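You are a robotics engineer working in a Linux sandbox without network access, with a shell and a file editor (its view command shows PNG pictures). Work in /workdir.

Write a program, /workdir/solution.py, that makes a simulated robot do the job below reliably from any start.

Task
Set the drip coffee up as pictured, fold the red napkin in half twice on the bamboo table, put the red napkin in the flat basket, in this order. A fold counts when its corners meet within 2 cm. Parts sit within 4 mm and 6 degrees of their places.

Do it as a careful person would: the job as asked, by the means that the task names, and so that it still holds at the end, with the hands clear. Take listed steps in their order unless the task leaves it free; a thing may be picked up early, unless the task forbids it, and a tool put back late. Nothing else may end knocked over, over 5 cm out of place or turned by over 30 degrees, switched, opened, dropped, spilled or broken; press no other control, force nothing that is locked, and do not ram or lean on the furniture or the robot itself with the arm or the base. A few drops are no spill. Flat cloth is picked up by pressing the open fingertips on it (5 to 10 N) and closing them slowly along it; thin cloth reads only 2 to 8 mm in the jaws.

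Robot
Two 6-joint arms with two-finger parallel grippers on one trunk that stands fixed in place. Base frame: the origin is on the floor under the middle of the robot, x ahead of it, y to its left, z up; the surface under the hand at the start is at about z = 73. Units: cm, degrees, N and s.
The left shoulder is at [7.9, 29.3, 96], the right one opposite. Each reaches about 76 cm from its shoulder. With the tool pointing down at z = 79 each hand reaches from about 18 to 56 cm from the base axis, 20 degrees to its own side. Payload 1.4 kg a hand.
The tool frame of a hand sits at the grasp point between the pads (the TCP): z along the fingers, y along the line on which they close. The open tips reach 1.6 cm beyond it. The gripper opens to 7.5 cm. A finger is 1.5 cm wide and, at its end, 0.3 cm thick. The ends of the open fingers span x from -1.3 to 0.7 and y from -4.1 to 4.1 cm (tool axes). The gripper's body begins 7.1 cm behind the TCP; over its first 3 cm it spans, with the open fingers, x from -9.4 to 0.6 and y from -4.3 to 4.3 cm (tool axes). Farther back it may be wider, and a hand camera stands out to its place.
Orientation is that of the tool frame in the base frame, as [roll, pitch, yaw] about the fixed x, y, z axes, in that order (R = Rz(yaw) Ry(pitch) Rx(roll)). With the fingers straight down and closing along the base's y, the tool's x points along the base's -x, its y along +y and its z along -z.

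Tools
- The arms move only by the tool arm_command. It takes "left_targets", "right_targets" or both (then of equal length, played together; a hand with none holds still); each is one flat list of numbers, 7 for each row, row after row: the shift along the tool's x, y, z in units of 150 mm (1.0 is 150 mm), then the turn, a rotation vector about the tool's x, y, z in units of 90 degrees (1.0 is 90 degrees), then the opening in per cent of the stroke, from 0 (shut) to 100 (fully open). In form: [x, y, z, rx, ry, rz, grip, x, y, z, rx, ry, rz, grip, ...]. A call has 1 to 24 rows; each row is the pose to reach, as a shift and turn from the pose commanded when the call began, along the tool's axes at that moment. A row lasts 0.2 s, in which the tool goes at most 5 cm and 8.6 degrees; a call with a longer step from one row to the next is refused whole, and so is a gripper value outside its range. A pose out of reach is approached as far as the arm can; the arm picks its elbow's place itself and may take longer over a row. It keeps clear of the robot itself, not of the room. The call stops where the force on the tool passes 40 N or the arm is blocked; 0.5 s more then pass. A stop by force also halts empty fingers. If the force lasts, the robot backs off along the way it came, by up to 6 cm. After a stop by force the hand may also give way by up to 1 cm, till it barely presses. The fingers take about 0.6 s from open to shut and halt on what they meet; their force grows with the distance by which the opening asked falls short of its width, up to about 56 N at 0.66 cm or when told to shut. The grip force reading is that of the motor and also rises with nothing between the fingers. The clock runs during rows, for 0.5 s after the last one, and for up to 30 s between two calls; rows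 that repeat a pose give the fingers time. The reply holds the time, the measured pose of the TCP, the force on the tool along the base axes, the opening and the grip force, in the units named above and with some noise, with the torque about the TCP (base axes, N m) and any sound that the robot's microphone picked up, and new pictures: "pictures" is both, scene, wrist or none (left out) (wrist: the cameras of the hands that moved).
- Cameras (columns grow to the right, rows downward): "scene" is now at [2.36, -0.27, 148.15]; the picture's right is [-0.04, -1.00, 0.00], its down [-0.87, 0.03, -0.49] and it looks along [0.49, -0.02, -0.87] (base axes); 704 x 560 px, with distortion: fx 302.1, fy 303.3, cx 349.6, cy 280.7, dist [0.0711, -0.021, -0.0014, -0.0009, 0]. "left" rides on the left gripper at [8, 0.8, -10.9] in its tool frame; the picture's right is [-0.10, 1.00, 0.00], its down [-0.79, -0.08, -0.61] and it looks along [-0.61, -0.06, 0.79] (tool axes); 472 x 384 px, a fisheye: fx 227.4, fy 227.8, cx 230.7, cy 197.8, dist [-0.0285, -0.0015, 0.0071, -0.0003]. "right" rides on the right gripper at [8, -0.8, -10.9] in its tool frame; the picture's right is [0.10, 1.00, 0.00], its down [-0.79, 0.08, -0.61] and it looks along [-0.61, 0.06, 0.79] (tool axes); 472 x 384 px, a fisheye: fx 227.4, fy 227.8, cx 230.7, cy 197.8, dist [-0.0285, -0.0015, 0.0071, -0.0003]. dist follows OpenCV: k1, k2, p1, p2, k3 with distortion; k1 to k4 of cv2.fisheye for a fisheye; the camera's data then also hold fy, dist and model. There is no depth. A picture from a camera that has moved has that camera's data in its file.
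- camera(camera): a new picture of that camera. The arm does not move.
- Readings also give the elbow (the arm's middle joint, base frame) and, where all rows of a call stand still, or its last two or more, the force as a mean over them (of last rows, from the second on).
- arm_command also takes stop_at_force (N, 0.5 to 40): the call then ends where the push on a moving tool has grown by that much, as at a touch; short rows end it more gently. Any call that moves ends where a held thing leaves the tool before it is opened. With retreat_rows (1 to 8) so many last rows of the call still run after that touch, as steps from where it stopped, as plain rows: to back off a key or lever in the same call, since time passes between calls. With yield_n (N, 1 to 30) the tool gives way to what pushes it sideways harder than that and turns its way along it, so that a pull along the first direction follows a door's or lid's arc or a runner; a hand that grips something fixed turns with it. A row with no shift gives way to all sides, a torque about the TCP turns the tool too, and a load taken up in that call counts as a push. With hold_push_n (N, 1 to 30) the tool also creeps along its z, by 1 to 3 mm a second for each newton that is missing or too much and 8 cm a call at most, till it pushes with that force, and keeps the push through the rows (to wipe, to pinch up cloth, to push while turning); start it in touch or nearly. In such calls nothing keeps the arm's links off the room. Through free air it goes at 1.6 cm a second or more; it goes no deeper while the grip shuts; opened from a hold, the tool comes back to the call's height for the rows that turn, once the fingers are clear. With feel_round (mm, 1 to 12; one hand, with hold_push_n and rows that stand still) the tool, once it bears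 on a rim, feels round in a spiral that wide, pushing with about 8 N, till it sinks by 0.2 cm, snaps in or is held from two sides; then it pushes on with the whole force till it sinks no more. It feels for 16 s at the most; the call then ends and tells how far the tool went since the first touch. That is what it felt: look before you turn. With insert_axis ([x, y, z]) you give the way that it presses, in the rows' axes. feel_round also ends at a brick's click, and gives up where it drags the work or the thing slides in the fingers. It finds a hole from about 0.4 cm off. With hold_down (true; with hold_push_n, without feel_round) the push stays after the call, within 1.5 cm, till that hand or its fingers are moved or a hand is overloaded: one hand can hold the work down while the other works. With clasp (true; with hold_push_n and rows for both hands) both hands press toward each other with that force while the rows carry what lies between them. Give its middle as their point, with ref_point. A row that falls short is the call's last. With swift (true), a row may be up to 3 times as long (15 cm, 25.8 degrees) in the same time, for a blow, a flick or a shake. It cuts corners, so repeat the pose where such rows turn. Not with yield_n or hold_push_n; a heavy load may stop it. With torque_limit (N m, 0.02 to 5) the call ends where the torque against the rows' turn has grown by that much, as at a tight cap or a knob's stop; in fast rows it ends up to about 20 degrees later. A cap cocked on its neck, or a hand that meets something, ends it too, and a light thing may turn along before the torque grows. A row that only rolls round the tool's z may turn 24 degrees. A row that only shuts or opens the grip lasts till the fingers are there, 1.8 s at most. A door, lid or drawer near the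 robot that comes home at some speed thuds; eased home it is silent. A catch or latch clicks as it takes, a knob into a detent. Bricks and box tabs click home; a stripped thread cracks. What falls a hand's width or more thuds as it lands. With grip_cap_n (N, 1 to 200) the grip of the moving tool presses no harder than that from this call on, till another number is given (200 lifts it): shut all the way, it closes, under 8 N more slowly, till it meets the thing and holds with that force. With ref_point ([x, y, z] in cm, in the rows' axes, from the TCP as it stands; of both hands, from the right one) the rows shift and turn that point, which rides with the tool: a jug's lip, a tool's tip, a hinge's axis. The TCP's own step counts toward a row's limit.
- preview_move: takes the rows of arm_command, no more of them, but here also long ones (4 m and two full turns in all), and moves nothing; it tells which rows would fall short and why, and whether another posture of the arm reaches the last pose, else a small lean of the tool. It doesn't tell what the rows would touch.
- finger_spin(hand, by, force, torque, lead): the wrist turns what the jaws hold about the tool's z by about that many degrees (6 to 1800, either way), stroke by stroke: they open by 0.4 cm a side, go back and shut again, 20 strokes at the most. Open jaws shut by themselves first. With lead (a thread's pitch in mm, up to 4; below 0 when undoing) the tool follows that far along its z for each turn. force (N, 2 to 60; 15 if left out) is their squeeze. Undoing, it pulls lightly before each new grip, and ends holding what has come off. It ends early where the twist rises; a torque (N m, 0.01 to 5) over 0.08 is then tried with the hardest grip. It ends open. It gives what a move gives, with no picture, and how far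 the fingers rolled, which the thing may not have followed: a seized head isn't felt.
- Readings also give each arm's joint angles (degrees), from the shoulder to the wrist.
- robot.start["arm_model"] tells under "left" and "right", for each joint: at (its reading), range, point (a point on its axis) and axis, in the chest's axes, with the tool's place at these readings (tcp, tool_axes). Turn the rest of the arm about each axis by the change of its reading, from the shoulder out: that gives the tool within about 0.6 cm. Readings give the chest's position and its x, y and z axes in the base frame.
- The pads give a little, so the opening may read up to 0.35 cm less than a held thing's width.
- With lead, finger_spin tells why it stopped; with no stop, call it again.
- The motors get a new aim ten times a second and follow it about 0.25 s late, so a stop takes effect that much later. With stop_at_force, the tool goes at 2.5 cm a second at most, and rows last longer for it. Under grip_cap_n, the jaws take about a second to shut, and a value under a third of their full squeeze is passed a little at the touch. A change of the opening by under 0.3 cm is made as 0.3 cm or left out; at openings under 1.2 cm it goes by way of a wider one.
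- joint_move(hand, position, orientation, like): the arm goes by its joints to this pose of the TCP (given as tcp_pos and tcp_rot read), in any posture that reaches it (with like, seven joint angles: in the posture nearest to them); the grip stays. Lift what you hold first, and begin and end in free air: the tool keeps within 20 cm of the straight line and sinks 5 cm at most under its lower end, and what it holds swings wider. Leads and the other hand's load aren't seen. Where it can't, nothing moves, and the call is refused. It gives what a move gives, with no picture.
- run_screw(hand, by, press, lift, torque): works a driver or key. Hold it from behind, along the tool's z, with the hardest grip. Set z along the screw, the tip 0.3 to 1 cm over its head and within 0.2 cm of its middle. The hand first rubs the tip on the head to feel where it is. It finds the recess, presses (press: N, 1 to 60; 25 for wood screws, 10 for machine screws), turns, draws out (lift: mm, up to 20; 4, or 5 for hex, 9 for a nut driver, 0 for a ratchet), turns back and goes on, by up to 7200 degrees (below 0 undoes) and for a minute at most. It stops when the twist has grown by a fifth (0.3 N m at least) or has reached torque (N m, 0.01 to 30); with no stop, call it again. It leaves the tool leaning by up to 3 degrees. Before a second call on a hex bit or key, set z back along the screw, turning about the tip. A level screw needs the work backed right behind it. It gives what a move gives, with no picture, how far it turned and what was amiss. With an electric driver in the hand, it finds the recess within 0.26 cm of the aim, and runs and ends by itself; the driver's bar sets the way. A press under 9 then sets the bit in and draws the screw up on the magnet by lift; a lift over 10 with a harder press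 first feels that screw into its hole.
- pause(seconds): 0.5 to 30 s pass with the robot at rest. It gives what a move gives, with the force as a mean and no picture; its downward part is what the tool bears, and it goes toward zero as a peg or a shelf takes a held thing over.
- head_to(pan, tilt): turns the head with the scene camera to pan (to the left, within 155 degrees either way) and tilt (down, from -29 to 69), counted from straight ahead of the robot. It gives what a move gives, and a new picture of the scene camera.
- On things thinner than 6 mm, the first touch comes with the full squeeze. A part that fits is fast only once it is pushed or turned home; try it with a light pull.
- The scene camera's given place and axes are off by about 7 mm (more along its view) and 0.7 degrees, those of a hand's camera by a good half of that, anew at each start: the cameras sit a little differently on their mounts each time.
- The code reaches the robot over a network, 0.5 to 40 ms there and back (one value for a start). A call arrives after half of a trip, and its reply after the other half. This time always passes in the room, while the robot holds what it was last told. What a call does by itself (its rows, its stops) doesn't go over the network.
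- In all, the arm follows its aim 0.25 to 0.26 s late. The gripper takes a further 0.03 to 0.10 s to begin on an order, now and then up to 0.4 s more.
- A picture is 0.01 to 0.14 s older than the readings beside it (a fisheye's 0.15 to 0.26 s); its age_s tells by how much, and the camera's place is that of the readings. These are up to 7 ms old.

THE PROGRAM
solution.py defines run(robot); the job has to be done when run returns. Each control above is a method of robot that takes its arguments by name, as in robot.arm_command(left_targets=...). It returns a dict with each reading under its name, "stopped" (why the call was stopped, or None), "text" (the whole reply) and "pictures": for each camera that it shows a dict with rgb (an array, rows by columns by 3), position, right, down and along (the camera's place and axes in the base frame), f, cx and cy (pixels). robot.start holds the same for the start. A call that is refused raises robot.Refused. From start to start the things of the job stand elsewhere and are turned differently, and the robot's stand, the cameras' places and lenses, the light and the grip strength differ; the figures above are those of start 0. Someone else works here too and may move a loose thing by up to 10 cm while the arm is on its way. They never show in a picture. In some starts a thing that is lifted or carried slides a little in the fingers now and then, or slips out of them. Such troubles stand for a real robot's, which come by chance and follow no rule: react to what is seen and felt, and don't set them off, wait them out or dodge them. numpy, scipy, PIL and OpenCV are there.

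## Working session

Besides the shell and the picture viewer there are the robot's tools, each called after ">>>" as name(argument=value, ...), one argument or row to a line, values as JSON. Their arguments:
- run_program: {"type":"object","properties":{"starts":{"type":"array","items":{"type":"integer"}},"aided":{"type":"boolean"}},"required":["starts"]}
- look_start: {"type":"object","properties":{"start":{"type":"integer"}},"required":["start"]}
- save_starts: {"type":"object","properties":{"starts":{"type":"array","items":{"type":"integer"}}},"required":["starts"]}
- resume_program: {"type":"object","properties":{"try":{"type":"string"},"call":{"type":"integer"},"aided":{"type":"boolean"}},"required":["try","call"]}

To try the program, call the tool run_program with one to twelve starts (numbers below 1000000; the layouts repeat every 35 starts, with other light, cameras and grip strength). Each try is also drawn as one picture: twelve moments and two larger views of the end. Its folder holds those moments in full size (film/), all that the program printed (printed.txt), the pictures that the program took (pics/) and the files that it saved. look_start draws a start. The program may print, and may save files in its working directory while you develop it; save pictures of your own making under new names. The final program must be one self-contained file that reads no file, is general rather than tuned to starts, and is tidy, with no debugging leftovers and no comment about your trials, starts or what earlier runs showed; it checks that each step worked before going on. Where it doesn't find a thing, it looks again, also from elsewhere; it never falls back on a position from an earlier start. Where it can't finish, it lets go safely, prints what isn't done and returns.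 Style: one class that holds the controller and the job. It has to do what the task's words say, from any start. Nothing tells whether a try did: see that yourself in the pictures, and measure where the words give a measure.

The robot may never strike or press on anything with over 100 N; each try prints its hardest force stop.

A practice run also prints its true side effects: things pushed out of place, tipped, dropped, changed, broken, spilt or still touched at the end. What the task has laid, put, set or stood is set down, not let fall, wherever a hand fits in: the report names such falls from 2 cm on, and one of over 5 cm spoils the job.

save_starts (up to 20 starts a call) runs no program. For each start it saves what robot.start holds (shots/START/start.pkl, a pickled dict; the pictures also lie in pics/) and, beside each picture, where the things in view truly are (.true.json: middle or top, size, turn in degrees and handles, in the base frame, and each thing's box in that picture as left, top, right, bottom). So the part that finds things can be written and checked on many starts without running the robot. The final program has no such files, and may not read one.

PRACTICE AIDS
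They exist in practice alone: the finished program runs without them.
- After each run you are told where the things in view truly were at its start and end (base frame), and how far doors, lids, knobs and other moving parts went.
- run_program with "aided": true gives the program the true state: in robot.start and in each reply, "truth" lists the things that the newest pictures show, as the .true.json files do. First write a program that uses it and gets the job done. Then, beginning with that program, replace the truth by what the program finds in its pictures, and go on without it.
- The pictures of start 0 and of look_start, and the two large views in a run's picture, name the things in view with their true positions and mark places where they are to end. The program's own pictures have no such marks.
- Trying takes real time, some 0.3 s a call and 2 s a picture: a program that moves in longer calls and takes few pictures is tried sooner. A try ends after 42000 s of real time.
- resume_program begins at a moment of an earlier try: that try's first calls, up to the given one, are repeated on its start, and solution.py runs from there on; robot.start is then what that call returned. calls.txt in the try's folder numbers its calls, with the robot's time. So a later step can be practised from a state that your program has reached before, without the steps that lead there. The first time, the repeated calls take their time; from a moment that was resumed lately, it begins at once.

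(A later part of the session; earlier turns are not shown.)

```bash
cd /workdir && cat build.sh && wc -l src/*.py && cat src/45_cloth.py && cat tmp/x2.py tmp/vars.py
```

```text
#!/bin/bash
cd /workdir; cat src/[0-9]*.py > tmp/core.py
cp tmp/core.py solution.py; for f in "$@"; do cat tmp/$f.py >> solution.py; done
python3 -c "import ast;ast.parse(open('/workdir/solution.py').read())"
  159 src/10_geom.py
   80 src/20_shapes.py
  233 src/30_vision.py
   88 src/35_search.py
  154 src/40_plan.py
   81 src/45_cloth.py
  336 src/50_class.py
  129 src/60_coffee.py
  284 src/70_napkin.py
   35 src/80_run.py
 1579 total


# ---------------------------------------------------------------- how the hands hold cloth

TIPS = np.array([0.2, 0, TIP])
SQUARE = 30.3


def tips_pose(spot, yaw, lean, roll=0.0):
    """The tool's pose with its fingertips at a spot; a roll tilts it sideways."""
    return shift(*spot) @ turn(2, yaw) @ turn(0, roll) @ turn(1, 180 - lean) @ shift(*-TIPS)


def strains(hand, pose, gap, poses):
    """What speaks against a pose: joint limits, reach and nearby things."""
    short = norm((links(hand, joints(hand, pose))[-1] - pose)[:3, 3])
    room = clearance([pose], gap, poses, ('table', 'basket'))
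    return np.array([max(6 - leeway(hand, pose), 0) / 2.2, 3 * short, 1.7 * max(1.5 - room, 0)])


def ease(aims, poses, guesses=None, level=(), fixed=None, gap=0.0, upright=10):
    """For each hand's spot and yaw, the tool's pose with the least swing, lean and roll that reach it with ease.

    Also returns these tilts. The hands in level keep both fingertips equally high. fixed holds the pose of a hand that stays.
    """
    def unpack(values):
        tilts = {hand: tilt * [1, 1, hand not in level] for hand, tilt in zip(aims, values.reshape(-1, 3))}
        return {hand: tips_pose(spot, yaw + tilts[hand][0], *tilts[hand][1:]) for hand, (spot, yaw) in aims.items()}, tilts

    def faults(values):
        tools, tilts = unpack(values)
        both = {**(fixed or {}), **tools}
        parts = [[1.7 * max(margin - room_between(both), 0) if len(both) > 1 else 0]]
        for hand, tilt in tilts.items():
            parts += [(tilt - [0, upright, 0]) / ([15, 10, 1] if hand in level else [30, 40, 30]), strains(hand, tools[hand], gap, poses)]
        return np.concatenate(parts)

    margin = 1.8 + 0.15 * max(np.ptp([spot for spot, _ in aims.values()], axis=0).max() - 14, 0)
    starts = [np.ravel([(guesses or {}).get(hand, (0, upright, 0)) for hand in aims]), np.tile([0, 30, 0], len(aims))]
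    fits = [least_squares(faults, start + 0.1, x_scale=10, ftol=0.01, max_nfev=15) for start in starts]
    return unpack(min(fits, key=lambda fit: fit.cost).x)


def gathering(pose, way, opening, share, step):
    """The pose and gap at a share of closing on cloth that lies toward way.

    The inner finger nearly stays, and the hand rolls so that the outer one keeps a step lower, on the table.
    """
    gap = opening * (1 - share)
    pivot = shift(*carry(pose, TIPS) + way * gap / 2) @ turn(2, heading(way))
    roll = np.degrees(step / max(opening + 0.3, 1.5) - step / max(gap + 0.3, 1.5))
    return shift(*way * opening * share * V['follow']) @ pivot @ turn(1, roll) @ invert(pivot) @ pose, gap


def flat_frame(point, yaw):
    return shift(*point[:2], TABLE) @ turn(2, yaw)


def line_aims(frame, x, z, width, facings):
    """Each hand's spot and yaw for holding the ends of a line, x ahead of its frame and z over it."""
    return {hand: (carry(frame, [x, -SIDE[hand] * width / 2, z]), heading(frame[:2, 0]) + 90 * facing)
            for hand, facing in facings.items()}


def strip_site(poses, edge, limit):
    """Where the first fold's open side is laid, no farther left than limit: a frame with x toward the fold.

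    The strip points at the robot, keeps off the other things, and lets the hands finish both folds within easy reach.
    """
    area = np.array([[x, y, 0, 2.5] for x in np.linspace(0, 19, 5) for y in np.linspace(-15, 15, 7)])
    sites = []
    for slant, y in itertools.product(range(10, 31, 4), range(-10, 36)):
        site = flat_frame([0, y], slant - 90)
        site = shift(max(edge + V['margin'], 26) - carry(site, area[:, :3])[:, 0].min()) @ site
        balls = np.column_stack([carry(site, area[:, :3]), area[:, 3]])
        room = min(distance(balls, name, pose) for name, pose in poses.items() if name in RINGS)
        reaches = [norm(carry(site, spot)[:2] - [6, -30 * SIDE[hand]])
                   for hand, spot in (('left', [4.5, 14, 0]), ('right', [28, 0, 0]), ('right', [3.5, -14, 0]))]
        sites.append((np.sum(np.maximum(np.subtract(reaches, [56, 48, 50]), 0) ** 2) / 10 + slant / 10 + abs(y - 10) / 50
                      + 10 * max(-room, 0) + 5 * max(balls[:, 1].max() - limit, 0), len(sites), site))
    return min(sites)[2]

import os
K=os.getcwd().split('start')[-1]
V=dict(levels=8,slack=.25,force=8,force2=6,share=.2,follow=.4,margin=3.7,gap1=5,deep1=3.5,hold1=(5.1,3.3),inset1=(1.4,1.2),bias1=(.2,.3),low1=3,thick=.15,order2=[['right'],['left']],open1=3,fore1=.6,lift1=0,up2=13,up3=22,wait2=1.3,lean2=44,out2=(.2,-.3),gap2=5,deep2=3.3,inset2=(1.2,1.6),far=47,over2=-1.1,low2=5,open2=4,fore2=.6,smooth=('left','right'),behind=5.8,past=.6,inset4=.3,lean4=4,roll4=2.5,inset3=3.5,z3=2.5,z4=4.5,low3=2.3,speed3=1.5,deep3=4.6,gap3=6.2,coffee=1,stop=4)
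V.update(VARS.get(int(K.split('_')[0]),{}))
def tc(s): return np.array(s.truth['red napkin']['own_corners'])
_obs=Dbg.observe
def obs(s,c,p):
    r=_obs(s,c,p)
    if 'red napkin' in s.truth and hasattr(s,'corners'):
        C=tc(s);s.P('    NAP',s.nobs-1,c[0],*(C-[0,0,73]),s.truth['red napkin'].get('lies_open'))
    return r
Dbg.observe=obs
def spot(s,hand,frame,side,within):
    f=Job.spot_corner(s,hand,frame,side,within);s.P('    hem',hand[0],within,'from',frame[:2,3],'by',f);return f
Dbg.spot_corner=spot
def pressed(s,frames,held,deep,force):
    Job.pressed(s,frames,held,deep,force)
    for h,f in frames.items():
        t=invert(f)@s.tool(h);s.P('@ pressed',h[0],'obs',s.nobs-1,'miss',held[h]-deep[h],'z %.2f'%carry(t,TIPS)[2],'roll %.1f'%(np.degrees(t[2,1])*np.sign(t[0,1])),s.tilts.get(h))
Dbg.pressed=pressed
Dbg.levelled=lambda s,w,g,r:s.P('@ level',*['%s %.2f F%.0f>%.1f'%(h[0],s.lever(h,w[h])/g*2,s.reading[h+'_force'][2],r[h]) for h in r])
def exp(s):
    s.P(VARS.get(int(K.split('_')[0])))
    if s.reading['clock']<1:
        for hand in SIDE: s.see_fingers(hand, s.robot.start['pictures'][hand])
        s.attempt(s.survey);s.fixtures['card'] = shift(*s.pose('server')[:3, 3]) @ CARD
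    if s.reading['clock']<100 and V['coffee']:
        for name in STACKING: s.attempt(s.place, name)
        for hand in SIDE: s.park(hand)
        s.P('COFFEE DONE at call',s.n);pickle.dump(s.state(),open('coffee.pkl','wb'))
    for step in ([s.first_fold,s.second_fold,s.stow])[:V['stop']]: step()
    s.survey()
Dbg.run=exp

H=dict(low2=6.5,over2=-2.1)
M=dict(inset3=6.5)
VARS={665:dict(),666:H,667:M,668:H|M,671:H,672:M,674:H|M,675:dict()}
```

```bash
cd /workdir && cat src/70_napkin.py
```

```text
    # ------------------------------------------------------------ the napkin

    def find_napkin(self, yaw=0):
        """Finds the napkin's corners and the table's edge in the last picture of the scene."""
        picture, eye = self.pictures['scene'], self.eye('scene')
        spots = cloth_spots(picture, eye)
        if len(spots) * PITCH ** 2 < 100:
            raise RuntimeError('not found: napkin')
        self.corners, frame = cloth_corners(spots, yaw)
        self.edge = table_edge(picture, eye, frame[1, 3])
        return spots

    def find_open_napkin(self):
        spots = self.find_napkin()
        for quarter in range(4):
            yaw = heading(self.corners[2:].sum(0) - self.corners[:2].sum(0)) + 90 * quarter
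            self.put('napkin', shift(*spots[:, :2].mean(0), TABLE) @ turn(2, yaw), [0.5, 0.5, 0.02, 0.1, 0.1, 2])
            if self.see('scene', 'napkin'):
                self.corners = np.roll(carry(self.pose('napkin'), CORNERS), quarter, 0)
                return
        del self.anchor['napkin']

    def spot_corner(self, hand, frame, side, within):
        """The shift that puts a frame on a corner in a hand's last picture, or None. The cloth lies toward x and side."""
        picture, eye = self.pictures[hand], self.eye(hand)
        spots = carry(invert(frame), cloth_spots(picture, eye))[:, :2] * [1, side]
        spots = spots[(abs(spots - 1.5) < within + 2).all(1)]
        if len(spots) < 40:
            return None
        corner = spots[np.argmin(spots.sum(1))]
        for axis in (0, 1):
            along = spots[abs(spots[:, 1 - axis] - corner[1 - axis] - 1.3) < 0.7]
            corner[axis] = np.quantile(along[:, axis], 0.02) if len(along) else corner[axis]
        found = frame @ shift(corner[0], side * corner[1])
        around = carry(invert(eye) @ found, [[x, side * y, 0] for x, y in itertools.product((-0.9, 0, 1), repeat=2)])
        if abs(corner).max() < within and sample(picture['clear'], project(picture, around)).min() > 0.9:
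            return (found - frame)[:3, 3]
        return None

    def track(self, frames, doubts, side):
        """Corrects the hands' frames on two corners; a corner not yet seen moves with the other."""
        steps = {hand: self.spot_corner(hand, frames[hand], side * SIDE[hand], doubt) for hand, doubt in doubts.items()}
        for (hand, step), other in zip(steps.items(), reversed(steps.values())):
            if step is not None:
                frames[hand], doubts[hand] = shift(*step) @ frames[hand], max(doubts[hand] / 2, 1.5)
            elif other is not None and doubts[hand] > 3:
                frames[hand] = shift(*other) @ frames[hand]
            else:
                doubts[hand] = min(1.5 * doubts[hand], 6)

    def lead(self, *aims, level=(), upright=10, **options):
        """Moves the hands' fingertips through spots, each hand tilted as its reach and the other hand ask."""
        ways = {hand: [] for hand in aims[0]}
        for aim in aims:
            tools, tilts = ease(aim, self.poses(), self.tilts, level, self.tools(), 0, upright)
            self.tilts.update(tilts)
            for hand, way in ways.items():
                way.append(self.reading_for(hand, tools[hand]))
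        if not self.glide(ways, **options):
            raise RuntimeError('the arms did not get to where they were sent')
        return tools

    def press(self, ways, gap, share, force):
        """Presses open fingers on the table and rolls each hand until both bear, the one toward its way the more."""
        rolls, steps = dict.fromkeys(ways, 0.0), dict.fromkeys(ways, 1.2)
        for tries in range(V['levels']):
            rows = {}
            for hand, roll in rolls.items():
                tips = shift(*carry(self.aim[hand], TIPS)) @ turn(2, heading(ways[hand]))
                rows[hand] = [(tips @ turn(1, roll) @ invert(tips) @ self.aim[hand], gap)] * (5 if tries else 10)
            self.play(rows, hold_push_n=force)
            for hand, before in rolls.items():
                miss = share - self.lever(hand, ways[hand]) / (gap / 2)
                steps[hand] *= 0.6 if miss * before < 0 else 1
                rolls[hand] = np.sign(miss) * steps[hand] * (abs(miss) > 0.5)
            self.levelled(ways, gap, rolls)
            if not any(rolls.values()):
                break
        for hand in (hand for hand, roll in rolls.items() if not roll):
            self.learn(lambda x: self.on_table(hand, ways[hand], x), hand)

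    def on_table(self, hand, way, x):
        """The misfit of a pressed hand whose finger toward way stands on the cloth, and the other on the table."""
        tool = self.tool(hand, x)
        roll = np.degrees(tool[2, 1]) * np.sign(tool[:3, 1] @ way)
        return np.array([(carry(tool, TIPS)[2] - TABLE - 0.05) / 0.25, (roll - 1.3) / 1.0])

    def lever(self, hand, way):
        """How far toward way from the middle of the fingertips the table bears on them."""
        push = np.array(self.reading[hand + '_force'])
        moment = 100 * np.array(self.reading[hand + '_moment']) - np.cross(self.tool(hand)[:3, :3] @ TIPS, push)
        return moment @ np.cross(way, [0, 0, 1]) / max(push[2], 3)

    def levelled(self, *args):
        pass

    def pinch(self, frames, doubts, facings, gap, deep, layers, upright=10):
        """Gathers cloth between the fingers and lifts it a little. Returns where the inner fingers hold it.

        Each hand has a frame with x into the cloth, and a spot deep in that frame.
        """
        def aim(hand):
            return carry(frames[hand], [deep[hand][0] - gap / 2, deep[hand][1], 0]), heading(frames[hand][:2, 0]) + 90 * facings[hand]

        def over(hand, z):
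            (spot, yaw), (swing, lean, _) = aim(hand), self.tilts[hand]
            back = z * np.tan(np.radians(lean)) + 0.012 * lean
            return tips_pose(spot + carry(turn(2, yaw + swing), [-back, 0, z]), yaw + swing, lean, -(1 + 0.8 * layers) * facings[hand])

        def tilt(guesses):
            self.tilts.update(ease({hand: aim(hand) for hand in frames}, self.poses(), guesses, frames, self.tools(), gap, upright)[1])

        height = 0.5 * layers - 0.3
        tilt(None)
        for hand in frames:
            self.travel(hand, over(hand, 9), gap=gap, look=True)
        for z in (height + 4, height + 1):
            self.track(frames, doubts, 1)
            tilt(self.tilts)
            self.glide({hand: [self.reading_for(hand, over(hand, z))] for hand in frames}, speed=2.0, look=True)
        self.anchor.pop('napkin', None)
        self.track(frames, doubts, 1)
        for hand, _ in itertools.product(frames, range(2)):
            if norm((over(hand, height + 0.7) - self.tool(hand))[:2, 3]) > 0.2:
                self.nudge(hand, over(hand, height + 0.7))
        held = {hand: deep[hand] + (carry(self.tool(hand), TIPS) - carry(over(hand, height + 0.7), TIPS)) @ frame[:3, :2]
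                for hand, frame in frames.items()}
        self.press({hand: frame[:3, 0] for hand, frame in frames.items()}, gap, V['share'], V['force'])
        self.pressed(frames, held, deep, V['force'])
        for _ in range(4):
            gaps = {hand: self.reading[hand + '_finger_gap'] for hand in frames}
            shares = [*np.linspace(0, 1, int(max(gaps.values()) / 0.35) + 2)[1:], 1, 1]
            if self.play({hand: [gathering(self.aim[hand], frames[hand][:3, 0], gaps[hand], share, V['thick'] * (layers - 1)) for share in shares]
                          for hand in frames}, look=True, hold_push_n=V['force']):
                break
        self.rise(frames, 3)
        if min(self.reading[hand + '_finger_gap'] for hand in frames) < 0.07:
            raise RuntimeError('the fingers did not catch the napkin')
        return held

    def pressed(self, frames, held, deep, force):
        self.play({hand: [(self.aim[hand], self.gap[hand])] for hand in frames}, look=True, hold_push_n=force)

    def near_corners(self):
        """A frame in the middle of the near side with x along the napkin, and like frames on that side's ends."""
        yaw = heading(self.corners[2:].sum(0) - self.corners[:2].sum(0))
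        return flat_frame(self.corners[:2].mean(0), yaw), {hand: flat_frame(corner, yaw) for hand, corner in zip(SIDE, self.corners)}

    def align(self, tools):
        for (hand, goal), _ in itertools.product(tools.items(), range(2)):
            if abs(goal - self.tool(hand))[:3, 3].max() > 0.25:
                self.nudge(hand, goal)

    def slacken(self, frames):
        """Shifts the hands' frames toward each other, by more than the taut cloth holds the hands back."""
        way = turn(2, heading((frames['left'] - frames['right'])[:2, 3]))[:3, 0]
        pull = np.mean([side * way @ (self.read(hand) - self.aim[hand])[:3, 3] for hand, side in SIDE.items()])
        for hand, side in SIDE.items():
            frames[hand] = shift(*side * way * (pull + V['slack']) * (pull > 0.15)) @ frames[hand]

    def open_toward(self, hands, way, opening):
        """Opens the fingers that lie toward a way, while the others stay."""
        self.play({hand: [(shift(*way * gap / 2) @ self.aim[hand], gap) for gap in [*np.linspace(0, opening, 5)[1:], opening]]
                   for hand in hands}, look=True)

    def stroke(self, hands, way, opening):
        """Presses shut fingers on the cloth and opens them: one stays, and the other strokes along way."""
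        self.play({hand: [(self.aim[hand], 0)] * 10 for hand in hands}, look=True, hold_push_n=V['force2'])
        gaps = [*np.arange(0.4, opening, 0.4), opening, opening]
        self.play({hand: [(shift(*way * gap / 2) @ self.aim[hand], gap) for gap in gaps] for hand in hands},
                  look=True, hold_push_n=V['force2'])
        self.rise(hands, 4, opening)

    def rise(self, hands, height, gap=0):
        self.glide({hand: [shift(z=height) @ self.aim[hand]] for hand in hands}, gap=gap, speed=1.5, look=True)
        for hand in hands:
            self.settle(hand)

    def smooth(self, hand, corner, facing):
        """Strokes a curled hem flat toward a corner, a frame with x into the cloth."""
        spot, yaw = carry(corner, [V['behind'], SIDE[hand] * -V['inset4'], 0]), heading(corner[:2, 0]) - 90 * facing
        opening = V['behind'] + V['past']
        swing, lean, _ = ease({hand: (spot - corner[:3, 0] * opening / 2, yaw)}, self.poses(), None, [hand], self.tools(), opening, V['lean4'])[1][hand]
        self.tilts[hand] = np.array([swing, lean, 0])
        poses = [tips_pose(spot + carry(turn(2, yaw + swing), [-z * np.tan(np.radians(lean)), 0, z]), yaw + swing, lean, -V['roll4'] * facing)
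                 for z in (6, 2.2)]
        self.go(hand, poses[0], gap=0, speed=2.0)
        self.go(hand, poses[1], speed=1.5, look=True)
        self.align({hand: poses[1]})
        self.stroke([hand], -corner[:3, 0], opening)

    def first_fold(self):
        """Lifts the napkin by its near corners, lays its lower half down and the upper half back on it."""
        def aims(frame, x, z):
            return line_aims(frame, x, z, width, facings)

        def over(x, z):
            return {hand: (carry(frame, [V['hold1'][hand == 'right'] + x, held[hand][1] + V['bias1'][hand == 'right'], z]), heading(site[:2, 0]) + 90) for hand, frame in ends.items()}

        self.survey()
        self.find_open_napkin()
        self.tilts = {}
        facings, site = {'left': 1, 'right': 1}, strip_site(self.poses(), self.edge, self.corners[:, 1].max())
        start, frames = self.near_corners()
        held = self.pinch(frames, dict.fromkeys(SIDE, 4), facings, V['gap1'],
                          {hand: (V['deep1'], SIDE[hand] * inset) for hand, inset in zip(SIDE, V['inset1'])}, 1)
        width, hang = norm(self.corners[0] - self.corners[1]) + held['left'][1] - held['right'][1], SQUARE - 2.6
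        self.lead(aims(start, 4, 6), aims(start, 7, 17), aims(start, 9, hang + 2), speed=2.0, look=True)
        self.lead(*(aims(blend(start @ shift(9), site @ shift(-2), share), 0, hang + 2) for share in (0.25, 0.5, 0.75, 1)), speed=2.0, look=True)
        self.lead(aims(site, 3.5, hang - 3), aims(site, 10, hang - 10), aims(site, 17, hang - 17), speed=1.5, look=True)
        ends = {hand: site @ shift(y=-SIDE[hand] * SQUARE / 2) for hand in SIDE}
        doubts = dict.fromkeys(SIDE, 6)
        for x, z in ((8, 8.5), (2, 5), (0, V['low1'])):
            self.track(ends, doubts, 1)
            self.lead(over(x, z), level=SIDE if z < 5 else (), speed=1.5, look=True)
        self.slacken(ends)
        self.align(self.lead(over(0, V['low1']), level=SIDE, speed=1.0))
        self.open_toward(SIDE, -site[:3, 0] * V['fore1'] + [0, 0, V['lift1']], V['open1'])
        self.retire(over(-1.5, 8))

    def second_fold(self):
        """Lifts the strip's near end over to its far end, and smooths the pinched hem down."""
        def over(x, z, hands=SIDE):
            return {hand: (carry(ends[hand], [held[hand][0] - x, -held[hand][1] + SIDE[hand] * V['out2'][hand == 'right'], z]),
                           heading(start[:2, 0]) + 90 * facings[hand]) for hand in hands}

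        self.survey()
        self.find_napkin()
        facings, held = {'left': -1, 'right': 1}, {}
        start, frames = self.near_corners()
        for hand, inset in zip(SIDE, V['inset2']):
            held |= self.pinch({hand: frames[hand]}, {hand: 5}, facings, V['gap2'], {hand: (V['deep2'], SIDE[hand] * inset)}, 2, V['up2'])
            if hand == 'left':
                spot = np.append(carry(self.tool(hand), TIPS)[:2], TABLE + V['wait2'])
                self.go(hand, tips_pose(spot, heading(start[:2, 0]) - 90, V['lean2']), speed=2.0)
        back = max(self.corners[2:, 0].mean() - max(V['far'], self.edge + 18), 0)
        ends = {hand: flat_frame(corner - back * start[:3, 0], heading(start[:2, 0]) + 180) for hand, corner in zip(SIDE, self.corners[:1:-1])}
        self.lead(over(-20.5, 6), over(-17.5, 10), over(-11, 11), speed=1.5, look=True)
        doubts = dict.fromkeys(SIDE, 7)
        for x, z in ((V['over2'] - 6, V['low2'] + 5), (V['over2'] - 2, V['low2'] + 2), (V['over2'], V['low2'])):
            self.track(ends, doubts, -1)
            self.lead(over(x, z), level=['left'], upright=V['up3'], speed=1.5, look=True)
        self.slacken(ends)
        for hands in V['order2']:
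            self.align(self.lead(over(V['over2'], V['low2'], hands), level=['left'], upright=V['up3'], speed=1.5, look=len(hands) == 1))
            self.open_toward(hands, start[:3, 0] * V['fore2'], V['open2'])
            if 'right' in hands:
                self.retire(over(0, V['low2'] + 4, ['right']))
        self.lead(over(0, V['low2'] + 4, ['left']), speed=2.0, look=True)
        for hand in V['smooth']:
            if hand == 'right':
                self.lead(over(-2, 8, [hand]))
            self.smooth(hand, ends[hand], facings[hand])
            self.retire(over(0, 7, [hand]))

    def retire(self, aims):
        """Takes hands up off the cloth, and then toward their own sides."""
        self.lead(aims, speed=2.0, look=True)
        self.lead({hand: (spot + [0.3 * (35 - spot[0]), -13 * SIDE[hand], 8], 0.6 * yaw) for hand, (spot, yaw) in aims.items()})

    def stow(self):
        """Draws the folded napkin by its corners over the table and the rim into the basket."""
        def aim(frame, z):
            return {'right': (carry(frame, [0, 0, z]), heading(frame[:2, 0]) - 90)}

        def in_basket(x):
            pose = self.pose('basket')
            return flat_frame(pose[:3, 3], (heading(pose[:2, 0]) + 45) % 90 + 45) @ shift(x, inset - 7.8)

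        self.survey()
        self.find_napkin(20)
        server = self.pose('server')[:3, 3]
        frames = {'right': flat_frame(self.corners[2], heading(self.corners[1] - self.corners[2]) - 90)}
        deep, inset = self.pinch(frames, {'right': 3}, {'right': -1}, V['gap3'], {'right': (V['deep3'], V['inset3'])}, 4)['right']
        start, end = frames['right'] @ shift(deep, inset), in_basket(deep - 8.6)
        gate = flat_frame([max(min(end[0, 3] - 2 * (7.8 - inset), server[0] - 17), self.edge + 8), server[1] - 6], 90)
        self.lead(aim(flat_frame([gate[0, 3], start[1, 3] - 8], 85), V['z3']), aim(gate, V['z3']), speed=V['speed3'], look=True)
        self.lead(aim(shift(0.45 * (gate - end)[0, 3]) @ in_basket(12), V['z4']), speed=V['speed3'], look=True)
        self.lead(aim(in_basket(deep - 7.6), V['z4']), speed=V['speed3'], look=True)
        end = in_basket(deep - 8.6)
        self.lead(aim(end, V['low3']), level=['right'], speed=1.0, look=True)
        self.open_toward(['right'], -end[:3, 0] * 0.6, 3.0)
        self.lead(aim(end, 9), speed=1.5, look=True)
```

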